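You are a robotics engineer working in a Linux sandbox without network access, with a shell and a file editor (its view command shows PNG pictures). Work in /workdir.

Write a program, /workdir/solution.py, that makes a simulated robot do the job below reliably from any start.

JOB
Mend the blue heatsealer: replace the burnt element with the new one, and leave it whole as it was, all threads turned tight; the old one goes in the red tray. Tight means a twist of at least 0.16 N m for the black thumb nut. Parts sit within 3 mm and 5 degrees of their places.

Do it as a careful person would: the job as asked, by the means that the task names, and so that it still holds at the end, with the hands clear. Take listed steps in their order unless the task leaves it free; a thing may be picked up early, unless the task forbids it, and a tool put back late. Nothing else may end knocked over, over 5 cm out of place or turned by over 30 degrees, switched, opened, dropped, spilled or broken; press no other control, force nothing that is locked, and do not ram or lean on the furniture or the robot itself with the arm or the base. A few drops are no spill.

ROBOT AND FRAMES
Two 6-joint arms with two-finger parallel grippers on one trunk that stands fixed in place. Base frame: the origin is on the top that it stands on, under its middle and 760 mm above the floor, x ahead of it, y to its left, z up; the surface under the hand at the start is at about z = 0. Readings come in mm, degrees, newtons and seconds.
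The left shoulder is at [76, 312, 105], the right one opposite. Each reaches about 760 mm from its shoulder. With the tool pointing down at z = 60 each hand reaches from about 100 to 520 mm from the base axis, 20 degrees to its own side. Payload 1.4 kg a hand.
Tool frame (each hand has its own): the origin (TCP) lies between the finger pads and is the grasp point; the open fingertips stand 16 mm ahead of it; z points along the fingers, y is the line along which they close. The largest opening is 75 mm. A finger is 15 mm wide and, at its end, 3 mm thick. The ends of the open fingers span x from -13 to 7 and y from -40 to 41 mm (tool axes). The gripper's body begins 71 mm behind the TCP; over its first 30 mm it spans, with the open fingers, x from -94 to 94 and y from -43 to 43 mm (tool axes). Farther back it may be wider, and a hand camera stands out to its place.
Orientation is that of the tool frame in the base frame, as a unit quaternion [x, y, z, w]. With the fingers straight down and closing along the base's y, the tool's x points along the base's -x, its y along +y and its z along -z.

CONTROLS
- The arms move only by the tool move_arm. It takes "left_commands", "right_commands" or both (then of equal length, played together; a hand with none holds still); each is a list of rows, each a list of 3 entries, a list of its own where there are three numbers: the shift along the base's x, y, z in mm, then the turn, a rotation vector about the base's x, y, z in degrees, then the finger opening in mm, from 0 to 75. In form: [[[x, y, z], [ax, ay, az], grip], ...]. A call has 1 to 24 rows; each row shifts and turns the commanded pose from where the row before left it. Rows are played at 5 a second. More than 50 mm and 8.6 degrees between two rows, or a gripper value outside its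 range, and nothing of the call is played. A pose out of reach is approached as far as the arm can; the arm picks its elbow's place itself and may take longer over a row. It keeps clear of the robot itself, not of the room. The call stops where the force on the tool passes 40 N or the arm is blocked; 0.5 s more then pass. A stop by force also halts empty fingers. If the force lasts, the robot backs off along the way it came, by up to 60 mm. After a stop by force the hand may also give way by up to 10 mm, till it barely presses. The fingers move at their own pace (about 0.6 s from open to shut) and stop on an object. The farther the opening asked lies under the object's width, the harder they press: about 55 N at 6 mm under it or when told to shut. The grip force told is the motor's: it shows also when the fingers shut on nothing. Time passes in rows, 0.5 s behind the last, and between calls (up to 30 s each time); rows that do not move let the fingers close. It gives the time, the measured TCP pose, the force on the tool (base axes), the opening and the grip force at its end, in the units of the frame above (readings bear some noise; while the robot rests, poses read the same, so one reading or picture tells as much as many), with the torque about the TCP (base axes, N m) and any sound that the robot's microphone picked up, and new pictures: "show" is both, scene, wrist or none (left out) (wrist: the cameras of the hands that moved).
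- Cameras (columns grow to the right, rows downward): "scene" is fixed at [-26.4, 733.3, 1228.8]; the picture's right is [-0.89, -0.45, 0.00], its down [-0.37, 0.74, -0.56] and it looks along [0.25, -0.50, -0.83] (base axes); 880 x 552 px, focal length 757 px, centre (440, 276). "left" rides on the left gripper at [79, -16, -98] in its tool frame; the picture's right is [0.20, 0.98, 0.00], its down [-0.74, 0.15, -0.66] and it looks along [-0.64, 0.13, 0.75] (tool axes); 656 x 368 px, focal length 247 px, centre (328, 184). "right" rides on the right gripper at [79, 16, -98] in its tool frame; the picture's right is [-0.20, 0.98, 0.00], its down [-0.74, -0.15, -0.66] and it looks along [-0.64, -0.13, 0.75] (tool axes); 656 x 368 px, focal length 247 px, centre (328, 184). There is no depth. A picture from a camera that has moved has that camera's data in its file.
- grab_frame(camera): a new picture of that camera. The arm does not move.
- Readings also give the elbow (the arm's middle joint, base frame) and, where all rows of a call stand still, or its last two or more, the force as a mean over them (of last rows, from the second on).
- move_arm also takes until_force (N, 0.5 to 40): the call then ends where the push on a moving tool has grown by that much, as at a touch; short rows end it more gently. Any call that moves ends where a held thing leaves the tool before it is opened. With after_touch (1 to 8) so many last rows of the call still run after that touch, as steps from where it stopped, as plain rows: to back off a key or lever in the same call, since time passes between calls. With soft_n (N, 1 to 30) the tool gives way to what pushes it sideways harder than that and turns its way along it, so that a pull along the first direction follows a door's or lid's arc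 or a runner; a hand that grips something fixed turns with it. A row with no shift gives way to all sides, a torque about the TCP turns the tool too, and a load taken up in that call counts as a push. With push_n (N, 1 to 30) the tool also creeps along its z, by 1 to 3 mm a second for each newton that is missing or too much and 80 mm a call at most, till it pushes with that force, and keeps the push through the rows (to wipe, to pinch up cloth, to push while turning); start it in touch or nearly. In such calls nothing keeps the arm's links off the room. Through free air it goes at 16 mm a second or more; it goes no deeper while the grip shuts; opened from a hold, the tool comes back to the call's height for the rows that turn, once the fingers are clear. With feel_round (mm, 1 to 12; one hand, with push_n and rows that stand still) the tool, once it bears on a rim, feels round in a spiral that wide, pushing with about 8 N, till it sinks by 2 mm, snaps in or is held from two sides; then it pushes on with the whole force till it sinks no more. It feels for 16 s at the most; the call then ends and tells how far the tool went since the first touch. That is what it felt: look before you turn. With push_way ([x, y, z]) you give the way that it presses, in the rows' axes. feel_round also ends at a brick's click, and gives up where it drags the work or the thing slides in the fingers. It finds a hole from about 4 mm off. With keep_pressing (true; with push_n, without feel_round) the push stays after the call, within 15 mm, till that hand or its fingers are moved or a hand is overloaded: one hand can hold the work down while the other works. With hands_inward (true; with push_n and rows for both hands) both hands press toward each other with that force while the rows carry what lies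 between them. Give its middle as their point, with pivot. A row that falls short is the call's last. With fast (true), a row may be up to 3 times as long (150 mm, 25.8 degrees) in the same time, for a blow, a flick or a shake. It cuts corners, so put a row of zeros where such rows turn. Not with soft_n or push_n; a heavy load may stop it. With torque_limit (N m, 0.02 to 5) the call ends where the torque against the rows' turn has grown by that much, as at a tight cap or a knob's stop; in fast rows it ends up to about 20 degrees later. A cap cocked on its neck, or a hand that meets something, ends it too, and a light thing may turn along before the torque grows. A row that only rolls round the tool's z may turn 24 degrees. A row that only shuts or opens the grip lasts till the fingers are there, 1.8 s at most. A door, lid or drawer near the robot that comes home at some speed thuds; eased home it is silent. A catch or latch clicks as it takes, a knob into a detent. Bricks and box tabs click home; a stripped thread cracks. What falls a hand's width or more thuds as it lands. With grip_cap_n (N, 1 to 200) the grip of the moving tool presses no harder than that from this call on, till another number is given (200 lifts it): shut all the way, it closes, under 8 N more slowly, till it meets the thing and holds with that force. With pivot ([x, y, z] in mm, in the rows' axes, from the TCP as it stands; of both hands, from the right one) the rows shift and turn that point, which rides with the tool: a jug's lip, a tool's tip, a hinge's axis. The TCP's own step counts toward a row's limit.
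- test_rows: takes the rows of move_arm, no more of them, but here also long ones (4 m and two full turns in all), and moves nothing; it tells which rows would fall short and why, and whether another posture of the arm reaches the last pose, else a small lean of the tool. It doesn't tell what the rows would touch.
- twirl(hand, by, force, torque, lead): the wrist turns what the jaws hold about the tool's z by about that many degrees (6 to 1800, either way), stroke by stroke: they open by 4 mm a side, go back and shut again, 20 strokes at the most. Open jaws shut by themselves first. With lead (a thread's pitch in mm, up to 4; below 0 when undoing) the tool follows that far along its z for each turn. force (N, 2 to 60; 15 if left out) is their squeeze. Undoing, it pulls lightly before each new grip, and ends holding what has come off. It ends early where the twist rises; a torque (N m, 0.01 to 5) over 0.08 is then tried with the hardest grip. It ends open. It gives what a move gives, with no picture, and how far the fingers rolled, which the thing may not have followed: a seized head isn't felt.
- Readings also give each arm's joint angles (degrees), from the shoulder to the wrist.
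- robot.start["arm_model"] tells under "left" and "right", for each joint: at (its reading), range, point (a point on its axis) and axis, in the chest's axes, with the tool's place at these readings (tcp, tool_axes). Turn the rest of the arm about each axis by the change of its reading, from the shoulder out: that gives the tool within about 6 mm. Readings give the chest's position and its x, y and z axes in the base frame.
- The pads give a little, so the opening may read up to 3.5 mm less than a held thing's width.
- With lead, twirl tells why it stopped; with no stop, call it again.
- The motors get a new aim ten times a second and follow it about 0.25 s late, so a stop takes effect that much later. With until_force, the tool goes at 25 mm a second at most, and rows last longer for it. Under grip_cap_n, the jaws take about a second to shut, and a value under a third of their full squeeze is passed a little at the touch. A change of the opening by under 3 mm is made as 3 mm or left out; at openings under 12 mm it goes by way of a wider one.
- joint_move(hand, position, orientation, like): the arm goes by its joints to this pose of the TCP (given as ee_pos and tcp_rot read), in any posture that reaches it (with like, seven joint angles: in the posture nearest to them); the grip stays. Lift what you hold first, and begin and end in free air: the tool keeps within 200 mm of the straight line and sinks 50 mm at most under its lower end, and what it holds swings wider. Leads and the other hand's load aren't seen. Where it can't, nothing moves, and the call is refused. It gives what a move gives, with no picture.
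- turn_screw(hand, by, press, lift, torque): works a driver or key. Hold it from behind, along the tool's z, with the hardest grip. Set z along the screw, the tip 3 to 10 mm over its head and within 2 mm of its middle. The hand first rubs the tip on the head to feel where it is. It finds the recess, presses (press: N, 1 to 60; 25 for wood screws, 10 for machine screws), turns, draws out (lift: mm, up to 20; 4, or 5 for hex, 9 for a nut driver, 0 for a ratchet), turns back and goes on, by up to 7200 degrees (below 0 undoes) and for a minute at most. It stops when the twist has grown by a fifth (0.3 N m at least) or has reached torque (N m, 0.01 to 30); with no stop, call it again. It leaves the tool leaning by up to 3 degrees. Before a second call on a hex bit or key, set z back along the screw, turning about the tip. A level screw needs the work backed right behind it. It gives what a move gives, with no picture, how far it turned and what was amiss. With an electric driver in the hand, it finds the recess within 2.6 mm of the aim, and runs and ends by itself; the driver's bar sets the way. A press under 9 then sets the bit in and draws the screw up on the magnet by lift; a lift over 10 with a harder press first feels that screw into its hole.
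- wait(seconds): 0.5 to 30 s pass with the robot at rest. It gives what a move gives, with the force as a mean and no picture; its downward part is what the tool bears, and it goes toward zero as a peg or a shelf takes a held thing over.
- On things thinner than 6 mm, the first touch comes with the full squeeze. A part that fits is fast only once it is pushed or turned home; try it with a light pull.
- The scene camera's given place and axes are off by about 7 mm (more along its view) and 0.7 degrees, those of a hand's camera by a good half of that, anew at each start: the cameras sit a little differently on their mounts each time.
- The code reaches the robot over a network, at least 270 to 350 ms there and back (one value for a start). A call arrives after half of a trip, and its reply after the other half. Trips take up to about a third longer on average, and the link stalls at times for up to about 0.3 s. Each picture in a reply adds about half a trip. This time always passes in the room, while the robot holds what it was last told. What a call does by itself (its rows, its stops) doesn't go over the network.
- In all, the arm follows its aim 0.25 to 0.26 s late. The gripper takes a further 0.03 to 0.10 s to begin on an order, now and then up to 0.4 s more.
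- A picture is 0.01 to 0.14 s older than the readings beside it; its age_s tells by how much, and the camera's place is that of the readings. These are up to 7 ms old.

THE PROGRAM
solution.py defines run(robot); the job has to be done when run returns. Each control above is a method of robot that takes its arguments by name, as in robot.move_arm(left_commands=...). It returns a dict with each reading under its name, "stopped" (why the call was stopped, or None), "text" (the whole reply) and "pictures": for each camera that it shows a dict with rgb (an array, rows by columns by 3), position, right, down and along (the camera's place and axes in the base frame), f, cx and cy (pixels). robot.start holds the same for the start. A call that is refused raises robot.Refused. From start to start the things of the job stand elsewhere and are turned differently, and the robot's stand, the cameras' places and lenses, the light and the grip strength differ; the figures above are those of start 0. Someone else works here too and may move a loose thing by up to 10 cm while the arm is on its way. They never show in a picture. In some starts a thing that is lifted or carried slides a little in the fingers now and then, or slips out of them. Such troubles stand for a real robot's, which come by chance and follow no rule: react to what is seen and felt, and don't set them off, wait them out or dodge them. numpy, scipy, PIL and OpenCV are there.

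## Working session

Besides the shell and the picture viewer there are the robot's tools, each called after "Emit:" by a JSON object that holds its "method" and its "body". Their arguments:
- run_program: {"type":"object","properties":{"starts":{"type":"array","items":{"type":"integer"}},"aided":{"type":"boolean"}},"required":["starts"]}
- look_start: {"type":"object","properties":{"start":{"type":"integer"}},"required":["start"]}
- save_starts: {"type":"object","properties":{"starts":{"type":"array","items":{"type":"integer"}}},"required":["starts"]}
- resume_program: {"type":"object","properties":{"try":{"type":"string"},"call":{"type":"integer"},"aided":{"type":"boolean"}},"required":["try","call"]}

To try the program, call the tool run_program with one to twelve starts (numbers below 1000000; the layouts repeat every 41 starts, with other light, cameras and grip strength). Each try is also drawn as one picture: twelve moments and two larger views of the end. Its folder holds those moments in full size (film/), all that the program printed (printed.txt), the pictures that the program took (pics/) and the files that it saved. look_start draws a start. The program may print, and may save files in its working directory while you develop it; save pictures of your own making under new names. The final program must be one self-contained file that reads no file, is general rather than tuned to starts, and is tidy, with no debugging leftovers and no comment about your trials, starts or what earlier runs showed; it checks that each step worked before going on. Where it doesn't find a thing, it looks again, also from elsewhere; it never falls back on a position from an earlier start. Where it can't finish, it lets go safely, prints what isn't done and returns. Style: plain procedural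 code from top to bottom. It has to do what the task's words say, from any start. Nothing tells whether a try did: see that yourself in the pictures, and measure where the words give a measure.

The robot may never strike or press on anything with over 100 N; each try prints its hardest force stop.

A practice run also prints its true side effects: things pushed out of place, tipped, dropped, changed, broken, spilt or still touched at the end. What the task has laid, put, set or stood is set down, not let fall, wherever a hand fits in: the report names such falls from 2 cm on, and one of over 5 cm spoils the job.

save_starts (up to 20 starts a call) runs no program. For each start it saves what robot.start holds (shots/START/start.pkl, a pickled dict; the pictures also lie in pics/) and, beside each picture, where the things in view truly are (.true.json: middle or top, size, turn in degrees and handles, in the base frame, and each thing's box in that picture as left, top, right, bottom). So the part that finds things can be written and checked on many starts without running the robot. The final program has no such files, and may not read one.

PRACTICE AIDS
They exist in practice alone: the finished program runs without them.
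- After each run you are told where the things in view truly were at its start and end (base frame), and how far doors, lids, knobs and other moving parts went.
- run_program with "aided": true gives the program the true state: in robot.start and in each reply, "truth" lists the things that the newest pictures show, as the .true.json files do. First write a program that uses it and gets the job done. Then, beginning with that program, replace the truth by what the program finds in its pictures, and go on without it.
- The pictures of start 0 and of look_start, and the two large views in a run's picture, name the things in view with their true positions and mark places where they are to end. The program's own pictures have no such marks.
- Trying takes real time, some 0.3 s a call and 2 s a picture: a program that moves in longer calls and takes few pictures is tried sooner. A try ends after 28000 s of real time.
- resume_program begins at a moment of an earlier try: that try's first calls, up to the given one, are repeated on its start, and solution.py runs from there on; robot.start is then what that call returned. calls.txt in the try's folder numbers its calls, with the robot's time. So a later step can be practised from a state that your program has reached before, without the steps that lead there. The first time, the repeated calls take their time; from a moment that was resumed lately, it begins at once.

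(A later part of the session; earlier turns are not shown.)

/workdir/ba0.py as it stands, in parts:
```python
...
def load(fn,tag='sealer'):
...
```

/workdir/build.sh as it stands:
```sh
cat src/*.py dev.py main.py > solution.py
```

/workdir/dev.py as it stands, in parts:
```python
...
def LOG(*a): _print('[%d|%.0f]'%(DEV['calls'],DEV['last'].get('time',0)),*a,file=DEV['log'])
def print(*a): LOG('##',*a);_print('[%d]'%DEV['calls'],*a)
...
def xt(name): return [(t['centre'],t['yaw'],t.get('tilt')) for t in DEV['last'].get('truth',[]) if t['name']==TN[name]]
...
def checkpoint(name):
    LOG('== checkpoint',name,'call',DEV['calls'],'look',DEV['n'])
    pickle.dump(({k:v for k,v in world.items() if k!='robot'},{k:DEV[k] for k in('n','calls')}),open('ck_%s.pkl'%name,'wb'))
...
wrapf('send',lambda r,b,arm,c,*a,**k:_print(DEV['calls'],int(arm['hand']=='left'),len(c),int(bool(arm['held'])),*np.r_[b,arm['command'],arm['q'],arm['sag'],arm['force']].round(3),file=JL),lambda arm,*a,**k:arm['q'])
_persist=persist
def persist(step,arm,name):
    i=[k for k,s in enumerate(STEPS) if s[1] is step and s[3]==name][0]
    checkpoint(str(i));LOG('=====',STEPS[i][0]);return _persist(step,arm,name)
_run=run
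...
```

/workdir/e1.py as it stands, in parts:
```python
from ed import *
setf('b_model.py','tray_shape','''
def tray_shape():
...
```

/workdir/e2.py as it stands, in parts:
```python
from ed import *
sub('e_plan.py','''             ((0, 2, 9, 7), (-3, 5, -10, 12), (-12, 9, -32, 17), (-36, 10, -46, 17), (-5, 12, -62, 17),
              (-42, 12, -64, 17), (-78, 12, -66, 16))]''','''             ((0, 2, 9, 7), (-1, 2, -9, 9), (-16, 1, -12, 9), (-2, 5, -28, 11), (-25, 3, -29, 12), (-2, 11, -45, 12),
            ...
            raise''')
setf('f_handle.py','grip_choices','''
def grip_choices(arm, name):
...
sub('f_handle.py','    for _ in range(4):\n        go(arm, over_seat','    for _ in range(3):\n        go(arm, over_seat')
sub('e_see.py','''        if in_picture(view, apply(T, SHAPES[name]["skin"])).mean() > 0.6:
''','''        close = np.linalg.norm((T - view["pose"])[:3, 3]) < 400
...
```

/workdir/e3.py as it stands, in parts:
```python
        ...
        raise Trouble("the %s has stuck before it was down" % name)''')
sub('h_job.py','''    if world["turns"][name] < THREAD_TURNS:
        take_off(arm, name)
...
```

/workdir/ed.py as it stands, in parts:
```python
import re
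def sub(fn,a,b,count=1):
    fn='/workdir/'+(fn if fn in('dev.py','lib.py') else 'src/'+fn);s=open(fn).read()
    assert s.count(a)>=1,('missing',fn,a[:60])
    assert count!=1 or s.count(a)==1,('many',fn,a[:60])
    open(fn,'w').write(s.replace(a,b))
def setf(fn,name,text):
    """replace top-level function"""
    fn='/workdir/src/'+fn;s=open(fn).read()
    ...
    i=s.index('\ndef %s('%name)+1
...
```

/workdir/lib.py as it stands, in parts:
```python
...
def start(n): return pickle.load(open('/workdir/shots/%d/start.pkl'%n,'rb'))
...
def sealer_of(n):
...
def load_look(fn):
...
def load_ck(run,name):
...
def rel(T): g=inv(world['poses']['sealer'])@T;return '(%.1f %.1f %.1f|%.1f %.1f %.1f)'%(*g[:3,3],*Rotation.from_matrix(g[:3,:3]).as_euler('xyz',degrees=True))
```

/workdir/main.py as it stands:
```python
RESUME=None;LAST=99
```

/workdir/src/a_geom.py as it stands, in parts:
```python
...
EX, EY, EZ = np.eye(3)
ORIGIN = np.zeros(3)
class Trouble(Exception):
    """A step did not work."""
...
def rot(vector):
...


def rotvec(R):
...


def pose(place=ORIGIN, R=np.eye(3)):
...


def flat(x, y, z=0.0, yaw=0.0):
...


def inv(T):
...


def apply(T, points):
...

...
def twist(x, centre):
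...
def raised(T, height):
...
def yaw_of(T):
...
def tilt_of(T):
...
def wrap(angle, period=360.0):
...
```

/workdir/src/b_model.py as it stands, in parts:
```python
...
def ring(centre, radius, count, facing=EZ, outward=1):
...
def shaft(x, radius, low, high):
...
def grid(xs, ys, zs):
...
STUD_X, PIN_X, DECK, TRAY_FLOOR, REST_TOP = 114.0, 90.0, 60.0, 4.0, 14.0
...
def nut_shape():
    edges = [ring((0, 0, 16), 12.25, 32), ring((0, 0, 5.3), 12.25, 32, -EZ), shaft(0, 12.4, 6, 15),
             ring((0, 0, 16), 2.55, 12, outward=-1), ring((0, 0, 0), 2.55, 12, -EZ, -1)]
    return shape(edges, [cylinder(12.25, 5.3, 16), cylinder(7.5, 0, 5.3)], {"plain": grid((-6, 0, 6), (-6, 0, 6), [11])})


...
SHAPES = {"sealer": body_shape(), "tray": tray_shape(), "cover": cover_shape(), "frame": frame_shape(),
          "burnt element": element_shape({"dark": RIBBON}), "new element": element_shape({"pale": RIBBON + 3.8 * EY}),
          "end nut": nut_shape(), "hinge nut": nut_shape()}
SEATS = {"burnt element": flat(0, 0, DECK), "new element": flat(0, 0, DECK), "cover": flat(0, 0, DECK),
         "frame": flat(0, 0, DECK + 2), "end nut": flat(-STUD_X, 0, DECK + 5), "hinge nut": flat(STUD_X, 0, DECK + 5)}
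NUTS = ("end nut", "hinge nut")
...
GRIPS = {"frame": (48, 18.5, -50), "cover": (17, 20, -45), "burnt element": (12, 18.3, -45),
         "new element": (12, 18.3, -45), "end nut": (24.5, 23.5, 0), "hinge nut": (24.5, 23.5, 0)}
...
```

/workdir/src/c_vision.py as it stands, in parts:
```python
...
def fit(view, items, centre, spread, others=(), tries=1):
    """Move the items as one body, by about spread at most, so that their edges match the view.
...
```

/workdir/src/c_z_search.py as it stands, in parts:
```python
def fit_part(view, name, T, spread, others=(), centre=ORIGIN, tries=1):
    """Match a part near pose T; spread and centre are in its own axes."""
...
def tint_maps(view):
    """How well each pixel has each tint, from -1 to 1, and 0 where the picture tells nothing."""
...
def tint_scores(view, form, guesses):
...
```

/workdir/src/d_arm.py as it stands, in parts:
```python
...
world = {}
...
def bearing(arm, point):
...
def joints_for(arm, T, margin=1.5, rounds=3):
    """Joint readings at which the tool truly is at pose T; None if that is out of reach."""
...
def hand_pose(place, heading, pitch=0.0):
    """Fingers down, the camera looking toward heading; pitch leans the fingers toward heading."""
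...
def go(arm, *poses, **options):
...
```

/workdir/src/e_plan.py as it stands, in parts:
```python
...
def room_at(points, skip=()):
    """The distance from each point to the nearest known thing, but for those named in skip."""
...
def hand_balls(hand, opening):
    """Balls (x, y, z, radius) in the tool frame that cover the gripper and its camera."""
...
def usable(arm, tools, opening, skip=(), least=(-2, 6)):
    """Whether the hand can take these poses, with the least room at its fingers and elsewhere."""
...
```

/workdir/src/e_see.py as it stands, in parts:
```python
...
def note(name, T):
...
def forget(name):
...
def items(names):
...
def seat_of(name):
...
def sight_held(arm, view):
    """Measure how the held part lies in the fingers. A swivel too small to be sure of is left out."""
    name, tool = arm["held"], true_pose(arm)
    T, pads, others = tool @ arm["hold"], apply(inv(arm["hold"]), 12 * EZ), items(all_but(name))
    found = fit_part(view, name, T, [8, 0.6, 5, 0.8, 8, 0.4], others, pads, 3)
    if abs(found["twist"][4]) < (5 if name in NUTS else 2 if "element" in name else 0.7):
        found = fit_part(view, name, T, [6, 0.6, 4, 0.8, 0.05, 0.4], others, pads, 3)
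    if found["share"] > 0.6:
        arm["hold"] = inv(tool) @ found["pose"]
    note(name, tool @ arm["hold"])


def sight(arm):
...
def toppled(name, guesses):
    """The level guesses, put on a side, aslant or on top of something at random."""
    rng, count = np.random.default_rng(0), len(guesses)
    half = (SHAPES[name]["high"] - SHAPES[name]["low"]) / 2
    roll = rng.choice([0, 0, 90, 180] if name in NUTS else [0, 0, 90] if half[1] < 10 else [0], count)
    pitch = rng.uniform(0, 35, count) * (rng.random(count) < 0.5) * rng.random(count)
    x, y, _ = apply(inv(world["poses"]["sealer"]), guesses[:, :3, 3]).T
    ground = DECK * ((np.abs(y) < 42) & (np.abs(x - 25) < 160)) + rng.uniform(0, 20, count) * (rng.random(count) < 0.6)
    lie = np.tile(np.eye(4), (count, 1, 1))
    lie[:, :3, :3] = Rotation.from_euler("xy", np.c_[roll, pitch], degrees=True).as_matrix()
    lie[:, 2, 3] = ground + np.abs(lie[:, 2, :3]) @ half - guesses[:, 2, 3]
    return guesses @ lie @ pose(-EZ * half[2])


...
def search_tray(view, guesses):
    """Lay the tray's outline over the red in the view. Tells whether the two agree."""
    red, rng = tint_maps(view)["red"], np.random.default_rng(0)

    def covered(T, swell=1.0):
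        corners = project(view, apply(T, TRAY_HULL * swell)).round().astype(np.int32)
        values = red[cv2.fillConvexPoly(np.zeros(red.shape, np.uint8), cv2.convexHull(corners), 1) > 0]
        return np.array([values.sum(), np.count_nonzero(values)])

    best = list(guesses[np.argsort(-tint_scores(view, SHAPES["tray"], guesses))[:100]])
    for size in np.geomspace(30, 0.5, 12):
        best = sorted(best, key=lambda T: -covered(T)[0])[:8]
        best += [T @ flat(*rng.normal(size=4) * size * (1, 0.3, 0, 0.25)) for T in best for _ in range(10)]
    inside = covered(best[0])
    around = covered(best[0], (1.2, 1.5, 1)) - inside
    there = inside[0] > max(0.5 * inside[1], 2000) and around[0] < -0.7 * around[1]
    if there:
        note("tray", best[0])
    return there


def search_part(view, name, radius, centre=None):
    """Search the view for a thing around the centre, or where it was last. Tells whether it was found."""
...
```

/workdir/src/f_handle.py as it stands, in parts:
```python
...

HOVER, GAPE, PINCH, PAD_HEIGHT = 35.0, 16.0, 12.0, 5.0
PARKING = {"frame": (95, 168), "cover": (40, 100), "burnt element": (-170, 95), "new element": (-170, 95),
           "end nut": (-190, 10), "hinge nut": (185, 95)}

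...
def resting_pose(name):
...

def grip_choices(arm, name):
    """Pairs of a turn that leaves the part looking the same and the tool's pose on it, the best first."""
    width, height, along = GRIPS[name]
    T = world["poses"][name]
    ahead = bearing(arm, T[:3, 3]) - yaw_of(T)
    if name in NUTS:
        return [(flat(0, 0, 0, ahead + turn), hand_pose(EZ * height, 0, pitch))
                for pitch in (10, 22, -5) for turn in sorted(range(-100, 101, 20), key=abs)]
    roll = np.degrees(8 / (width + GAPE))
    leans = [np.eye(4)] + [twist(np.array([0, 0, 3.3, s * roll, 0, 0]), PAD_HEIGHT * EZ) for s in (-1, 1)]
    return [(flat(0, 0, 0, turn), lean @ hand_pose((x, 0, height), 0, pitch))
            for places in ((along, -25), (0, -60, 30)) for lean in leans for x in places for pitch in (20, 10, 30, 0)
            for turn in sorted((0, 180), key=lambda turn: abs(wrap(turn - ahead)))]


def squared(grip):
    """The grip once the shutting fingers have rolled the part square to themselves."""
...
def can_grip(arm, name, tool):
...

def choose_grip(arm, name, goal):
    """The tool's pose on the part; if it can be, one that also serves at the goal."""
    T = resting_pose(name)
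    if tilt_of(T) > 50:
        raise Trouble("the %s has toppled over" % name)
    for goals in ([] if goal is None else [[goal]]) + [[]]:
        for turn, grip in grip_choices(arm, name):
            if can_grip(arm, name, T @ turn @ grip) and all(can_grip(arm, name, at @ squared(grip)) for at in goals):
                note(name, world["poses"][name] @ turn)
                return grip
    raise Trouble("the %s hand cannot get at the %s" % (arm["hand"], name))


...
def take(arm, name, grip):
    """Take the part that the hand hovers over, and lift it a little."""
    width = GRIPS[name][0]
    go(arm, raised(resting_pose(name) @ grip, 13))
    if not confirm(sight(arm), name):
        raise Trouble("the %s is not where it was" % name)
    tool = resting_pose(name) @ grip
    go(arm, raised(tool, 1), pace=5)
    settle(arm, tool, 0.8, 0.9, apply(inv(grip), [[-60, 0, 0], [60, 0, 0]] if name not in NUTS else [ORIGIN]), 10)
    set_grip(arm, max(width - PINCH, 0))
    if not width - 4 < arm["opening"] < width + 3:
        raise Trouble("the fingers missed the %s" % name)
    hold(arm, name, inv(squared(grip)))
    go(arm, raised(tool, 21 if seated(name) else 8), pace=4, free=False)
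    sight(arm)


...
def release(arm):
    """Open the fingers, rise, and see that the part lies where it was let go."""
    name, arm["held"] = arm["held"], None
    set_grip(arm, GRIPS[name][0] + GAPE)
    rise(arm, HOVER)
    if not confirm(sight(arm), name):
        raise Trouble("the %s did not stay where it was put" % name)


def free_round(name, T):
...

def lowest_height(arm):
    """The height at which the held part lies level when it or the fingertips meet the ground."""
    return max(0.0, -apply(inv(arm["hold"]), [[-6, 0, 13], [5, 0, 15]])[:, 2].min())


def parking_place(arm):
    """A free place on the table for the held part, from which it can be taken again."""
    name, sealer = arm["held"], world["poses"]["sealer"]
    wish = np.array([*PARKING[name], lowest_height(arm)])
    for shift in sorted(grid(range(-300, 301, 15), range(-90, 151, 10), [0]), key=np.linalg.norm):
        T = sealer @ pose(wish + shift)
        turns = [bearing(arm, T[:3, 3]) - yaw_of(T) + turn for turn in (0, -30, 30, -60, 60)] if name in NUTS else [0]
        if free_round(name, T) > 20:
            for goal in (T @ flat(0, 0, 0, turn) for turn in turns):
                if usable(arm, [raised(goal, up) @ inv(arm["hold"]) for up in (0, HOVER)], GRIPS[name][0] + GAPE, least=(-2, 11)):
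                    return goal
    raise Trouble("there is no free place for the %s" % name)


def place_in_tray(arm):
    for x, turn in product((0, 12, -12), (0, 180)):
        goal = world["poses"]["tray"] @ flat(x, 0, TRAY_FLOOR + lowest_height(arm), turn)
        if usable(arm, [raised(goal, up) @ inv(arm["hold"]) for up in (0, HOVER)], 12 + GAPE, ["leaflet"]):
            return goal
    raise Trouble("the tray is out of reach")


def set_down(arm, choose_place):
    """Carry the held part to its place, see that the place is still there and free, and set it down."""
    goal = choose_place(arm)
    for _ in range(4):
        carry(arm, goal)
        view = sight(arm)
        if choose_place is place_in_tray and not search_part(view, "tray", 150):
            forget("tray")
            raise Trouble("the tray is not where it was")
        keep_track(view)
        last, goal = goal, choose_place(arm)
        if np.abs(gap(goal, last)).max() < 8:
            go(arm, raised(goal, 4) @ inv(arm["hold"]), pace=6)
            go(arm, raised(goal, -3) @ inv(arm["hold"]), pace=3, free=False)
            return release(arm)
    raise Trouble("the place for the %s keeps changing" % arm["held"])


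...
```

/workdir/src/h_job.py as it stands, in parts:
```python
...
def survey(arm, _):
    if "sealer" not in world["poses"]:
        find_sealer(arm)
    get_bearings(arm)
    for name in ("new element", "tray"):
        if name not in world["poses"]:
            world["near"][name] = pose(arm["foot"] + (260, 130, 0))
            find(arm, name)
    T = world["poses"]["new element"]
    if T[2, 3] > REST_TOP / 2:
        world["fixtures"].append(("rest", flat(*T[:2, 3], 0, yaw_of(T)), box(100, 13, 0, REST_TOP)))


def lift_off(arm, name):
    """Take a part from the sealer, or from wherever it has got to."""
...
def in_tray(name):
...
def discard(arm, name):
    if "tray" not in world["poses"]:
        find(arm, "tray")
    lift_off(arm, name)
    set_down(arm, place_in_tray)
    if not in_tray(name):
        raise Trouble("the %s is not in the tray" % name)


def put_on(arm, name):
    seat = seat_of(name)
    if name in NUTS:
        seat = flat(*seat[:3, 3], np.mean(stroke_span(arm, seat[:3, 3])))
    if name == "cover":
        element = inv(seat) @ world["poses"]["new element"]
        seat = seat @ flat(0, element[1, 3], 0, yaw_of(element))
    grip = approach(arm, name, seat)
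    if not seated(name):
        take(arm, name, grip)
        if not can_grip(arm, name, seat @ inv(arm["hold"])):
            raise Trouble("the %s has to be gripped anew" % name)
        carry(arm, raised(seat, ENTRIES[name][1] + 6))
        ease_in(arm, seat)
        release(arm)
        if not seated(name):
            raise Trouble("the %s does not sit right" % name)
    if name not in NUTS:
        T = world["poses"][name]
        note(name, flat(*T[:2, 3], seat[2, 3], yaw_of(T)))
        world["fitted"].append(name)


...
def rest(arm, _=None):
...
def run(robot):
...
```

```bash
cd /workdir && cat > t23.py <<'E'
from lib import *
import lib
from multiprocessing import Pool
TN={'frame':('clamp frame',5.85),'cover':('brown element cover',5),'burnt element':('burnt element',3.85),'new element':('element',3.85),'end nut':('black thumb nut',8),'hinge nut':('black thumb nut',8)}
V=[[6,.6,4,.8,.05,.4],[6,1.2,4,1.5,.05,.6],[6,2,4,1.5,.05,1.0],[6,2,4,3,.05,2]]
def job(run):
    n0=int(run.split('start')[1]);St=sealer_of(n0);out={}
    for fn in sorted(glob.glob(run+'/looks/*.pkl')):
        d=pickle.load(open(fn,'rb'));nm=d['held']
        if nm not in TN or len(out.get(nm,[]))>=4: continue
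        P=d['poses'];S=P['sealer'];names=['sealer']+d['fitted']
        if np.abs((inv(S@SEATS[nm])@P[nm])[:2,3]).max()>10: continue
        tr=[np.array(t['centre']) for t in d['truth'] if t['name']==TN[nm][0]]
        if not tr: continue
        v=load_look(fn);tool=v['pose']@inv(d['mount'])
        f=fit(v,[(SHAPES[k],P[k]) for k in names],tool[:3,3],np.array([2,2,2,.6,.6,.6]),[(SHAPES[k],T) for k,T in P.items() if k not in names],1)
        if f['count']<60: continue
        tool=inv(f['move'])@tool;v['pose']=tool@d['mount'];row=[]
        for sp in V:
            g=fit_part(v,nm,tool@d['hold'],sp,[(SHAPES[k],X) for k,X in P.items() if k!=nm],apply(inv(d['hold']),12*EZ),3)
            c=apply(St@inv(S)@g['pose'],TN[nm][1]*EZ);t=min(tr,key=lambda t:np.linalg.norm(t-c))
            row+=list((c-t)@St[:3,:3])+[wrap(yaw_of(inv(S)@g['pose'])-yaw_of(inv(S)@tool@d['hold']),180),g['share']]
        if np.abs(row[:3]).max()<12: out.setdefault(nm,[]).append(row)
    return {k:np.mean(o,0) for k,o in out.items()}
runs=sorted(glob.glob('runs/024_*'))+[r for r in sorted(glob.glob('runs/021_*')) if r[-6:] not in('start0','start7')]
R=Pool(2).map(job,runs)
for nm in TN:
    A=np.array([r[nm] for r in R if nm in r]);print(nm,len(A))
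    for k in range(len(V)):
        B=A[:,5*k:5*k+5];print('  v%d mean'%k,B.mean(0),'rms',np.sqrt((B[:,:4]**2).mean(0)),'max',np.abs(B[:,:4]).max(0))
E
time python t23.py
```

```text
frame 22
  v0 mean [ 0.23 -0.21 -0.61  0.03  0.93] rms [0.55 0.35 0.65 0.06] max [1.83 0.78 1.06 0.16]
  v1 mean [ 0.24 -0.22 -0.63  0.03  0.93] rms [0.55 0.35 0.67 0.06] max [1.82 0.8  1.07 0.17]
  v2 mean [ 0.25 -0.22 -0.63  0.05  0.93] rms [0.55 0.35 0.68 0.12] max [1.82 0.82 1.07 0.53]
  v3 mean [ 0.25 -0.22 -0.64  0.04  0.94] rms [0.56 0.35 0.69 0.08] max [1.83 0.82 1.07 0.28]
cover 22
  v0 mean [ 0.16  0.11 -0.03  0.03  0.86] rms [0.36 0.26 0.34 0.06] max [0.58 0.54 1.01 0.11]
  v1 mean [ 0.19  0.11 -0.01  0.05  0.85] rms [0.34 0.26 0.33 0.08] max [0.58 0.53 0.98 0.14]
  v2 mean [ 0.11  0.11 -0.01  0.05  0.85] rms [0.37 0.26 0.33 0.09] max [0.88 0.53 0.96 0.19]
  v3 mean [0.17 0.11 0.01 0.05 0.85] rms [0.33 0.26 0.31 0.09] max [0.58 0.53 0.89 0.2 ]
burnt element 22
  v0 mean [-0.01  0.09  0.22  0.01  0.9 ] rms [0.34 0.31 0.46 0.1 ] max [0.7  0.61 0.97 0.28]
  v1 mean [ 0.24 -0.01 -0.11  0.    0.89] rms [0.43 0.31 0.46 0.12] max [1.03 0.67 0.89 0.3 ]
  v2 mean [ 0.3  -0.03 -0.2   0.01  0.89] rms [0.48 0.32 0.5  0.14] max [1.18 0.8  1.   0.34]
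  v3 mean [ 0.31 -0.02 -0.21  0.02  0.89] rms [0.48 0.31 0.52 0.15] max [1.23 0.68 0.99 0.39]
new element 22
  v0 mean [0.14 0.06 0.46 0.01 0.92] rms [0.35 0.25 0.81 0.05] max [0.8  0.65 2.73 0.11]
  v1 mean [0.26 0.01 0.29 0.01 0.92] rms [0.36 0.22 0.54 0.06] max [0.94 0.46 1.12 0.12]
  v2 mean [ 0.29 -0.01  0.25  0.01  0.92] rms [0.39 0.22 0.52 0.06] max [0.99 0.5  1.09 0.13]
  v3 mean [ 0.28 -0.    0.25  0.01  0.92] rms [0.38 0.22 0.52 0.06] max [0.96 0.47 1.11 0.14]
end nut 22
  v0 mean [-0.2   0.32  0.41  0.    0.96] rms [0.31 0.56 0.59 0.  ] max [0.58 1.48 1.04 0.  ]
  v1 mean [-0.19  0.3   0.4   0.    0.96] rms [0.3  0.55 0.59 0.  ] max [0.55 1.45 1.1  0.  ]
  v2 mean [-0.18  0.29  0.39  0.    0.96] rms [0.29 0.54 0.58 0.  ] max [0.54 1.45 1.07 0.  ]
  v3 mean [-0.17  0.3   0.39  0.01  0.96] rms [0.28 0.55 0.58 0.01] max [0.52 1.44 1.05 0.01]
hinge nut 22
  v0 mean [-0.04  0.51  0.55 -0.    0.93] rms [0.46 0.64 0.65 0.  ] max [1.65 1.39 1.28 0.  ]
  v1 mean [ 0.03  0.53  0.51 -0.    0.95] rms [0.31 0.65 0.59 0.  ] max [0.62 1.42 0.98 0.01]
  v2 mean [ 0.05  0.52  0.48 -0.    0.95] rms [0.3  0.62 0.56 0.  ] max [0.6  1.41 0.96 0.02]
  v3 mean [ 0.06  0.52  0.49 -0.01  0.95] rms [0.3  0.63 0.56 0.02] max [0.61 1.39 0.96 0.06]
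real	6m50.926s
user	13m28.169s
sys	0m5.235s
```

```bash
cd /workdir && for f in $(grep -l "slipped" runs/*/log.txt); do echo "--- $f"; grep -B4 -A7 "slipped" $f | cut -c1-190 | grep -v "look .* sealer" | head -14; done; ls runs | wc -l
```

```text
--- runs/018_start18/log.txt
[54|150]       swing -58>122 shut [-0.2  0.1  0.3 -0. ] F [ 0.1 -1.2 -0.6] M -0.03 o 24.5 {1 calls}
[57|153]     held end nut 0.95 n39 (-113.5 -1.4 90.5|-0.5 0.4 32.0) slid [ 0.2 -0.3  1.  -0.1  0.3  0. ] [([350.0, 102.0, 73.0], -90.0, 0), ([352.0, -126.0, 99.0], 84.0, 0)]
[59|161]    <stopped in row 4 (right hand): the held thing left the tool; the commanded pose is now the measured one>
[59|161] ## trouble: the end nut slipped out of the fingers
[63|167]     SEARCH end nut (-195.7 25.1 0.6|0.1 0.0 -29.7) [([350.0, 102.0, 73.0], -90.0, 0), ([326.0, -208.0, 8.0], -2.0, 0)]
[65|173]     SEARCH end nut (-195.9 23.9 -0.4|0.1 0.0 -71.8) [([350.0, 102.0, 73.0], -90.0, 0), ([326.0, -208.0, 8.0], -2.0, 0)]
[65|173] ## Traceback (most recent call last):
  File "solution.py", line 1723, in run
    if not persist(step,world['arms'][hand],name): print('NOT DONE',index);break
--- runs/018_start22/log.txt
[1917|2494]     check new element True 0.92 n191 (-169.9 184.0 2.8|-1.5 0.7 -0.2) [([167.0, -81.0, 4.0], -90.0, 0)]
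[1919|2497]     check new element True 0.89 n198 (-170.0 184.1 2.2|-1.8 0.6 -0.2) [([167.0, -81.0, 4.0], -90.0, 0)]
[1922|2502]    <stopped in row 5 (right hand): the held thing left the tool; the commanded pose is now the measured one>
[1922|2502] ## trouble: the new element slipped out of the fingers
[1922|2502] ## NOT DONE 6
[1922|2502] == checkpoint end call 1922 look 255
--- runs/021_start1/log.txt
[144|326]       swing -72>48 shut [-0.6 -1.2 -0.2 -0.2] F [ 0.  -0.7  0. ] M -0.03 o 24.1 {1 calls}
[147|329]     held hinge nut 0.85 n34 (115.2 -2.3 87.5|-0.3 -0.1 -41.5) slid [ 2.5  0.1  0.4 -0.  -0.  -0. ] [([402.0, 152.0, 97.0], 32.0, 0), ([390.0, -152.0, 8.0], -20.0, 0)]
[148|334]    <stopped in row 15 (left hand): the held thing left the tool; the commanded pose is now the measured one>
[148|334] ## trouble: the hinge nut slipped out of the fingers
[150|337]     SEARCH hinge nut (133.5 94.4 -0.5|-0.0 0.0 -15.6) [([305.0, 172.0, 8.0], 0.0, 0), ([390.0, -152.0, 8.0], -20.0, 0)]
[152|343]     SEARCH hinge nut (132.7 94.6 -0.4|-0.2 0.1 -163.5) [([305.0, 172.0, 8.0], 0.0, 0), ([390.0, -152.0, 8.0], -20.0, 0)]
[152|343]   grip hinge nut x 0 pitch 10 at (132.7 94.6 -0.4|-0.0 0.2 -114.7)
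[154|350]     check hinge nut True 0.91 n59 (133.8 94.3 -0.4|-0.0 0.1 -114.7) [([305.0, 172.0, 8.0], 0.0, 0), ([390.0, -152.0, 8.0], -20.0, 0)]
--- runs/021_start3/log.txt
[535|991]     held hinge nut 0.93 n40 (205.2 100.1 8.5|0.5 -0.2 -164.4) slid [-0.3  0.4  0.3 -0.   0.  -0. ] [([299.0, 245.0, 17.0], 138.0, 1), ([400.0, -76.0, 73.0], -132.0, 0)]
[535|991]   took hinge nut opening 24.8 {6 calls}
[537|999]    <stopped in row 1 (left hand): the held thing left the tool; the commanded pose is now the measured one>
[537|999] ## trouble: the hinge nut slipped out of the fingers
[539|1002]   span -64 46
[541|1005]     SEARCH hinge nut (139.9 112.0 -0.4|0.2 -0.0 26.6) [([288.0, 178.0, 8.0], -154.0, 0), ([400.0, -76.0, 73.0], -132.0, 0)]
[543|1011]     SEARCH hinge nut (139.0 112.1 -0.2|-0.1 -0.2 72.5) [([288.0, 178.0, 8.0], -154.0, 0), ([400.0, -76.0, 73.0], -132.0, 0)]
[543|1011]   grip hinge nut x 0 pitch 10 at (139.0 112.1 -0.2|0.0 0.2 -118.9)
--- runs/021_start5/log.txt
[144|334]       swing -65>45 shut [-1.2 -1.2 -1.9 -0.5] F [ 1.4 -0.9 -0.3] M -0.03 o 24.5 {1 calls}
[147|337]     held hinge nut 0.77 n30 (114.3 -2.7 88.6|-0.4 0.3 -44.5) slid [ 2.4  0.1  1.5 -0.  -0.  -0. ] [([402.0, 152.0, 98.0], -53.0, 0), ([390.0, -152.0, 8.0], -114.0, 0)]
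[149|348]    <stopped in row 17 (left hand): the held thing left the tool; the commanded pose is now the measured one>
[149|348] ## trouble: the hinge nut slipped out of the fingers
[153|355]     SEARCH hinge nut (178.7 112.6 -0.3|-0.1 0.0 -103.3) [([286.0, 217.0, 8.0], -172.0, 0), ([390.0, -152.0, 8.0], -114.0, 0)]
[155|362]     SEARCH hinge nut (178.2 113.1 -0.0|-0.1 0.1 -105.7) [([286.0, 217.0, 8.0], -172.0, 0), ([390.0, -152.0, 8.0], -114.0, 0)]
[155|362]   grip hinge nut x 0 pitch 10 at (178.2 113.1 -0.0|-0.1 0.1 -92.0)
[155|362]   plan 4
--
[334|660]     held frame 0.97 n269 (93.0 178.7 3.7|0.3 0.8 0.1) slid [-0.6 -0.4 -1.2 -0.1  0.   0.1] [([222.0, 131.0, 9.0], -90.0, 1)]
[334|660]   took frame opening 47.3 {16 calls}
[335|664]    <stopped in row 4 (right hand): the held thing left the tool; the commanded pose is now the measured one>
[335|664] ## trouble: the frame slipped out of the fingers
[339|670]     SEARCH frame (90.5 179.2 0.4|0.1 0.1 0.0) [([221.0, 129.0, 6.0], -90.0, 0)] {5s cpu}
--- runs/021_start7/log.txt
[421|728]     check new element True 0.82 n172 (-169.3 185.5 7.4|-1.1 -1.0 -0.0) [([216.0, -128.0, 4.0], -90.0, 0)]
[423|731]     check new element True 0.80 n174 (-169.7 186.2 7.4|-1.7 -1.3 -0.1) [([216.0, -128.0, 4.0], -90.0, 0)]
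[435|745]    <stopped in row 3 (right hand): the held thing left the tool; the commanded pose is now the measured one>
[435|745] ## trouble: the new element slipped out of the fingers
[437|748]   plan 4
[439|754]     SEARCH new element (-165.8 183.0 1.2|-7.6 -1.1 0.8) [([217.0, -128.0, 4.0], -90.0, 0)] {5s cpu}
[441|762]     SEARCH new element (-164.8 185.1 2.7|-0.2 -0.6 179.1) [([217.0, -128.0, 4.0], -90.0, 0)] {5s cpu}
[441|762]   grip new element x -45 pitch 20 at (-164.8 185.1 2.7|0.2 0.6 -0.9)
[441|762]   plan 4
--- runs/024_start32/log.txt
[151|345]    <head pan, tilt: [-16.4, 62.4]>
[151|345]     held hinge nut 0.98 n39 (114.6 -0.3 89.8|0.3 -0.1 -44.0) slid [-0.7  0.3  2.2 -0.   0.  -0. ] [([401.0, 153.0, 97.0], -51.0, 0), ([389.0, -152.0, 8.0], -10.0, 0)]
[152|352]    <head pan, tilt: [-16.4, 62.4] | stopped in row 24 (left hand): the held thing left the tool; the commanded pose is now the measured one>
[152|352] ## trouble: the hinge nut slipped out of the fingers
[153|353]    <head pan, tilt: [-16.4, 62.4]>
[154|354]    <head pan, tilt: [-16.4, 62.4]>
[154|354]   plan 4
[155|358]    <head pan, tilt: [-16.4, 62.4]>
[156|359]    <head pan, tilt: [-16.4, 62.4]>
[156|359]     SEARCH hinge nut (152.5 144.4 -0.1|-0.1 -0.2 101.3) [([256.0, 191.0, 8.0], -121.0, 0), ([389.0, -152.0, 8.0], -10.0, 0)]
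53
```

```bash
cd /workdir && cp -r src src_old2 && cat > e5.py <<'E'
from ed import *
# held fit
sub('e_see.py','[8, 0.6, 5, 0.8, 8, 0.4]','[8, 1.2, 5, 1.5, 8, 0.6]')
sub('e_see.py','[6, 0.6, 4, 0.8, 0.05, 0.4]','[6, 1.2, 4, 1.5, 0.05, 0.6]')
# tray
sub('e_see.py','''    red, rng = tint_maps(view)["red"], np.random.default_rng(0)
''','''    red, last, rng = tint_maps(view)["red"], world["near"]["tray"], np.random.default_rng(0)
''')
sub('e_see.py','''    best = list(guesses[np.argsort(-tint_scores(view, SHAPES["tray"], guesses))[:100]])
    for size in np.geomspace(30, 0.5, 12):
        best = sorted(best, key=lambda T: -covered(T)[0])[:8]
''','''    def worth(T):
        return covered(T)[0] * (1 - 0.001 * min(np.linalg.norm((T - last)[:3, 3]), 50))

    best = [last, *guesses[np.argsort(-tint_scores(view, SHAPES["tray"], guesses))[:100]]]
    for size in np.geomspace(30, 0.5, 12):
        best = sorted(best, key=worth, reverse=True)[:8]
''')
sub('h_job.py','pose(arm["foot"] + (260, 130, 0))','flat(*arm["foot"][:2] + (260, 130))')
sub('h_job.py','''    set_down(arm, place_in_tray)
    if not in_tray(name):''','''    set_down(arm, place_in_tray)
    search_part(sight(arm), "tray", 50)
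    if not in_tray(name):''')
# nut model
sub('b_model.py','''             ring((0, 0, 16), 2.55, 12, outward=-1), ring((0, 0, 0), 2.55, 12, -EZ, -1)]''','''             ring((0, 0, 16), 2.55, 12, outward=-1), ring((0, 0, 0), 2.55, 12, -EZ, -1),
             ring((0, 0, 0), 7.5, 20, -EZ, 0), shaft(0, 7.5, 0.5, 4.5)]''')
sub('e_see.py','[0, 0, 90, 180] if name in NUTS','[0, 0, 48, 90, 90, 180] if name in NUTS')
# carrying
setf('e_plan.py','low_way','''
def level_way(arm, start, goal, detour):
    """The length and the poses, all at height zero, of a way for the held part."""
    ends = []
    for T in (start, goal):
        tool = T @ inv(arm["hold"])
        heading = wrap(yaw_of(tool) + 180 - bearing(arm, tool[:3, 3])) + bearing(arm, tool[:3, 3])
        ends.append(np.r_[T[:2, 3], heading, rotvec(hand_pose(ORIGIN, heading)[:3, :3].T @ tool[:3, :3])])
    way, track = ends[1] - ends[0], []
    length = np.linalg.norm(way[:2]) + np.linalg.norm(detour) + 1.5 * np.linalg.norm(way[2:])
    for share in np.linspace(0, 1, int(length / 11) + 3):
        x, y, heading, *lean = ends[0] + share * way
        place = np.r_[(x, y) + np.sin(np.pi * share) * detour, 0]
        track.append(hand_pose(place, heading) @ pose(ORIGIN, rot(lean) @ arm["hold"][:3, :3]))
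    return length, np.array(track)


def low_way(arm, start, goal, detour):
    """Cost and poses of a way for the held part that runs as low as the things under it allow."""
    name, (length, track) = arm["held"], level_way(arm, start, goal, detour)
    hand, skin = hand_balls(arm["hand"], arm["opening"]), SHAPES[name]["skin"]
    points, radii = np.r_[skin, apply(inv(arm["hold"]), hand[:, :3])], np.r_[np.zeros(len(skin)), hand[:, 3]]
    heights = np.arange(0, 141, 4.0)
    spots = points @ track[:, :3, :3].transpose(0, 2, 1) + track[:, None, :3, 3]
    room = (room_at(spots[:, None] + heights[:, None, None] * EZ, [name]) - radii).min(2)
    room[0, heights < start[2, 3]] = room[-1, heights < goal[2, 3]] = -99
    lifts = np.pad((room >= np.minimum(11, room.max(1) - 0.5)[:, None]).argmax(1), 1, "edge")
    lifts = np.max([lifts[:-2], lifts[1:-1], lifts[2:]], 0)
    tight = np.maximum(11 - room[np.arange(len(lifts)), lifts], 0)
    cost = length + 0.15 * heights[lifts].sum() + 10 * (tight ** 2).sum() + 5000 * (tight.max() > 8)
    return cost, [raised(T, height) for T, height in zip(track, heights[lifts])]
''')
# grips
sub('f_handle.py','HOVER, GAPE, PINCH, PAD_HEIGHT = 35.0, 16.0, 12.0, 5.0\n','HOVER, GAPE, PINCH, PAD_HEIGHT = 35.0, 16.0, 12.0, 5.0\nPITCHES = (10, 22, -5, 32, -20, -35, 45)\n')
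setf('f_handle.py','grip_choices','''
def nut_grips(arm, T):
    """For a toppled nut, those grips come first that need the least lean to set it upright."""
    if 20 < tilt_of(T) < 160:
        headings = np.degrees(np.arctan2(T[1, 2], T[0, 2])) + np.array([0, 180])
    else:
        headings = bearing(arm, T[:3, 3]) + sorted(range(-100, 101, 20), key=abs)
    choices = []
    for roll, pitch, heading in product((0, 12, -12, 24, -24), PITCHES, headings):
        x, y, _ = rot(EZ * heading)[:, 1] @ T[:3, :3]
        turn = flat(0, 0, 0, np.degrees(np.arctan2(-x, y)))
        pads = flat(*apply(T @ turn, (1.5, 0, 11.5)) + 0.2 * abs(roll) * EZ, heading) @ pose(ORIGIN, rot(EX * roll))
        choices.append((turn, inv(T @ turn) @ pads @ hand_pose(ORIGIN, 0, pitch) @ pose(-12 * EZ)))
    return choices if tilt_of(T) < 20 else sorted(choices, key=lambda one: one[1][2, 2] + 2 * abs(one[1][2, 1]))


def grip_choices(arm, name):
    """Pairs of a turn that leaves the part looking the same and the tool's pose on it, the best first."""
    width, height, along = GRIPS[name]
    T = resting_pose(name)
    if name in NUTS:
        return nut_grips(arm, T)
    if tilt_of(T) > 50:
        raise Trouble("the %s has toppled over" % name)
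    ahead, roll = bearing(arm, T[:3, 3]) - yaw_of(T), np.degrees(8 / (width + GAPE))
    leans = [np.eye(4)] + [twist(np.array([0, 0, 3.3, s * roll, 0, 0]), PAD_HEIGHT * EZ) for s in (-1, 1)]
    return [(flat(0, 0, 0, turn), lean @ hand_pose((x, 0, height), 0, pitch))
            for places in ((along, -25), (0, -60, 30)) for lean in leans for x in places for pitch in (20, 10, 30, 0)
            for turn in sorted((0, 180), key=lambda turn: abs(wrap(turn - ahead)))]
''')
sub('f_handle.py','''    T = resting_pose(name)
    if tilt_of(T) > 50:
        raise Trouble("the %s has toppled over" % name)
    for goals in''','''    T = resting_pose(name)
    for goals in''')
setf('f_handle.py','lowest_height','''
def landing(arm):
    """The held part, as upright as the hand can lean it, where it or a fingertip meets a ground at height zero."""
    grip = inv(arm["hold"])
    pitch = np.degrees(np.arctan2(grip[0, 2], -grip[2, 2]))
    T = pose(ORIGIN, rot(EY * (pitch - np.clip(pitch, min(PITCHES), max(PITCHES)))))
    points = np.r_[SHAPES[arm["held"]]["skin"], apply(grip, [[-6, 0, 13], [5, 0, 15]])]
    return raised(T, -apply(T, points)[:, 2].min())


def can_let_go(arm, goal, skip=(), least=6):
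    tools = [raised(goal, up) @ inv(arm["hold"]) for up in (0, HOVER)]
    return usable(arm, tools, GRIPS[arm["held"]][0] + GAPE, skip, (-2, least))
''')
setf('f_handle.py','parking_place','''
def parking_place(arm, last=None):
    """A free place on the table for the held part, from which it can be taken again; the last one if that will do."""
    name, sealer = arm["held"], world["poses"]["sealer"]
    if last is not None and free_round(name, last) > 14 and can_let_go(arm, raised(last, 2)):
        return flat(*last[:2, 3], 0, np.degrees(np.arctan2(-last[0, 1], last[1, 1]))) @ landing(arm)
    for shift in sorted(grid(range(-300, 301, 15), range(-90, 151, 10), [0]), key=np.linalg.norm):
        T = sealer @ flat(*PARKING[name] + shift[:2])
        turns = [bearing(arm, T[:3, 3]) - yaw_of(T) + turn for turn in (0, -30, 30, -60, 60)] if name in NUTS else [0]
        for goal in (T @ flat(0, 0, 0, turn) @ landing(arm) for turn in turns):
            if free_round(name, goal) > 20 and can_let_go(arm, goal, least=11):
                return goal
    raise Trouble("there is no free place for the %s" % name)
''')
setf('f_handle.py','place_in_tray','''
def place_in_tray(arm, _=None):
    for x, turn in product((0, 12, -12), (0, 180)):
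        goal = world["poses"]["tray"] @ flat(x, 0, TRAY_FLOOR, turn) @ landing(arm)
        if can_let_go(arm, goal, ["leaflet"]):
            return goal
    raise Trouble("the tray is out of reach")
''')
sub('f_handle.py','last, goal = goal, choose_place(arm)','last, goal = goal, choose_place(arm, goal)')
sub('f_handle.py','''    name, arm["held"] = arm["held"], None
''','''    name, arm["held"] = arm["held"], None
    if tilt_of(world["poses"][name]) > 8:
        world["fallen"].add(name)
''')
sub('f_handle.py','''    tool = resting_pose(name) @ grip
    go(arm, raised(tool, 1), pace=5)''','''    T = resting_pose(name)
    on_table = tilt_of(T) < 1 and T[2, 3] < 9 and free_round(name, T) > 6
    tool = raised(T, -max(T[2, 3], 0) * on_table) @ grip
    go(arm, raised(tool, 1), pace=5)''')
sub('f_handle.py','''PARKING = {"frame": (95, 168), "cover": (40, 100), "burnt element": (-170, 95), "new element": (-170, 95),
           "end nut": (-190, 10), "hinge nut": (185, 95)}''','''PARKING = {"frame": (95, 168), "cover": (40, 100), "burnt element": (-170, 95), "new element": (-170, 95),
           "end nut": (-190, 10), "hinge nut": (185, 95)}''')
E
python e5.py && cat > t24.py <<'E'
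from lib import *
load_ck('024_start22','end');arm=world['arms']['left'];name='hinge nut'
import time
t=time.time();seat=flat(*seat_of(name)[:3,3],-9)
g=choose_grip(arm,name,seat);print(g.round(2),rel(world['poses'][name]),time.time()-t)
S=world['poses']['sealer']
for roll,yaw in ((90,0),(90,50),(90,90),(90,180),(90,270),(48,30),(48,200),(180,0)):
    T=S@flat(170,115,0,yaw)@pose(EZ*(12.25 if roll==90 else 5.3 if roll>90 else 7),rot(EX*roll))@pose(-EZ*10.7*(roll>48));note(name,T);arm['held']=None
    t=time.time()
    try:
        g=choose_grip(arm,name,seat);T=resting_pose(name);tool=T@g
        arm.update(held=name,hold=inv(squared(g)),q=joints_for(arm,raised(tool,8)),opening=24.5)
        goal=parking_place(arm)
        c,way=low_way(arm,raised(T,8),goal,np.zeros(2))
        print(roll,yaw,'tool tilt %.0f yaw %.0f rel pitch %.0f roll %.0f'%(180-tilt_of(tool),yaw_of(tool)+180,np.degrees(np.arctan2(g[0,2],-g[2,2])),np.degrees(np.arcsin(g[2,1]))),'serves',can_grip(arm,name,seat@squared(g)),'park',rel(goal),'tilt %.0f'%tilt_of(goal),'cost %.0f'%c,len(way),'%.1fs'%(time.time()-t),rel(parking_place(arm,goal)))
    except Trouble as e: print(roll,yaw,e)
E
python t24.py
```

```text
[[-0.85  0.    0.53 -4.86]
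 [ 0.    1.   -0.    0.  ]
 [-0.53  0.   -0.85 21.68]
 [ 0.    0.    0.    1.  ]] (236.2 77.1 0.1|-0.1 -0.0 -84.6) 0.35391855239868164
90 0 tool tilt 10 yaw 360 rel pitch 100 roll -0 serves False park (185.0 95.0 10.0|0.0 55.0 -128.3) tilt 55 cost 330 13 0.8s (185.0 95.0 10.0|0.0 55.0 -128.3)
90 50 tool tilt 31 yaw 41 rel pitch 68 roll 0 serves False park (185.0 95.0 4.8|0.0 23.3 -128.3) tilt 23 cost 1095 21 0.8s (185.0 95.0 4.8|0.0 23.3 -128.3)
90 90 tool tilt 37 yaw 81 rel pitch 54 roll -0 serves False park (185.0 95.0 2.0|0.0 9.4 -128.3) tilt 9 cost 6616 26 0.8s (185.0 95.0 2.0|0.0 9.4 -128.3)
90 180 tool tilt 39 yaw 345 rel pitch -56 roll 0 serves False park (185.0 105.0 4.3|0.0 -20.6 -158.7) tilt 21 cost 309 17 0.8s (185.0 105.0 4.3|0.0 -20.6 -158.7)
90 270 tool tilt 37 yaw 278 rel pitch 54 roll -0 serves True park (185.0 95.0 2.0|0.0 9.4 -68.3) tilt 9 cost 379 23 0.1s (185.0 95.0 2.0|0.0 9.4 -68.3)
48 30 tool tilt 25 yaw 25 rel pitch 70 roll 8 serves True park (185.0 95.0 5.0|0.0 24.2 -68.3) tilt 24 cost 88 8 0.4s (185.0 95.0 5.0|0.0 24.2 -68.3)
48 200 tool tilt 45 yaw 20 rel pitch -3 roll -0 serves False park (185.0 105.0 0.0|0.0 0.0 -158.7) tilt 0 cost 355 18 0.8s (185.0 105.0 0.0|0.0 0.0 -158.7)
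180 0 tool tilt 45 yaw 306 rel pitch -135 roll 0 serves False park (155.0 135.0 14.8|180.0 -80.0 10.1) tilt 100 cost 228 16 6.1s (155.0 135.0 14.8|180.0 -80.0 10.1)
```

```bash
cd /workdir && cat > e6.py <<'E'
from ed import *
sub('f_handle.py','''def choose_grip(arm, name, goal):''','''def can_fit(arm, name, seat, grip):
    return tilt_of(grip) > 143 and can_grip(arm, name, seat @ grip)


def choose_grip(arm, name, goal):''')
sub('f_handle.py','all(can_grip(arm, name, at @ squared(grip)) for at in goals)','all(can_fit(arm, name, at, squared(grip)) for at in goals)')
sub('h_job.py','if not can_grip(arm, name, seat @ inv(arm["hold"])):','if not can_fit(arm, name, seat, inv(arm["hold"])):')
sub('dev.py','''_persist=persist
''','''def topple(arm,name,times):
    global landing,PITCHES
    keep=landing,PITCHES
    def landing(arm):
        grip=inv(arm['hold']);pitch=np.degrees(np.arctan2(grip[0,2],-grip[2,2]))
        T=pose(ORIGIN,rot(EY*(pitch+35)));return raised(T,-apply(T,SHAPES[name]['skin'])[:,2].min())
    PITCHES=(45,)
    for k in range(times):
        LOG('INJECT topple',k)
        for _ in range(3):
            try: lift_off(arm,name);break
            except Trouble as e: LOG('inject:',e)
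        try: set_down(arm,parking_place)
        except Trouble as e: LOG('inject:',e)
    landing,PITCHES=keep
    forget(name);world['fallen'].add(name);LOG('INJECT done',xt(name))
_persist=persist
''')
sub('dev.py','''    checkpoint(str(i));''','''    if i in INJECT:
        if world['busy']!=arm['hand']: rest(world['arms'][world['busy']]);world['busy']=arm['hand']
        INJECT[i](arm,name)
    checkpoint(str(i));''')
E
python e6.py && echo "RESUME=('024_start22',10);LAST=99;INJECT={}" > main.py && sh build.sh && python -c "import solution"
```

```text
(no output)
```

Emit:
{"method": "resume_program", "body": {"try": "024_start22", "call": 428, "aided": true}}

```text
start 22: the program ran to its end; ended at 873 s after 27 calls; force stops 0; side effects: none; picture: runs/025_start22/film.png
truly, at the start (base frame, mm): element middle [210.0, -80.0, 18.0], turned -90.0 degrees; brown element cover middle [350.0, 88.0, 65.0], turned -90.0 degrees; clamp frame middle [350.0, 88.0, 68.0], turned -90.0 degrees; black thumb nut middle [350.0, 202.0, 73.0], turned -90.0 degrees; black thumb nut middle [350.0, -26.0, 73.0], turned -90.0 degrees; burnt element middle [350.0, 88.0, 64.0], turned -90.0 degrees; scrap tray top [390.0, -220.0, 4.0], turned 0.0 degrees; red tray middle [390.0, -220.0, 11.0], turned 0.0 degrees; blue heatsealer middle [344.0, 204.0, 167.0], turned -90.0 degrees; bead basin middle [726.0, 456.0, 36.0], turned -84.0 degrees; bag of mixed beads middle [726.0, 456.0, 20.0], turned 90.0 degrees; leaflet middle [681.0, 31.0, 133.0], turned -89.0 degrees; bag of mixed beads middle [737.0, 474.0, 55.0], turned 140.0 degrees
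truly, at the end (base frame, mm): element middle [351.0, 87.0, 64.0], turned -90.0 degrees; brown element cover middle [351.0, 88.0, 65.0], turned -90.0 degrees; clamp frame middle [350.0, 87.0, 68.0], turned -90.0 degrees; black thumb nut middle [273.0, 325.0, 8.0], turned -82.0 degrees; black thumb nut middle [350.0, -26.0, 73.0], turned -125.0 degrees; burnt element middle [388.0, -220.0, 8.0], turned 180.0 degrees; scrap tray top [390.0, -220.0, 4.0], turned 0.0 degrees; blue heatsealer middle [344.0, 203.0, 167.0], turned -90.0 degrees; red tray middle [390.0, -220.0, 11.0], turned 0.0 degrees
[434] trouble: the left hand fell short
[437] trouble: the left hand fell short
[440] trouble: the left hand fell short
[443] trouble: the left hand fell short
[446] trouble: the left hand fell short
[449] trouble: the left hand fell short
[452] trouble: the left hand fell short
[455] trouble: the left hand fell short
[455] NOT DONE 10
```

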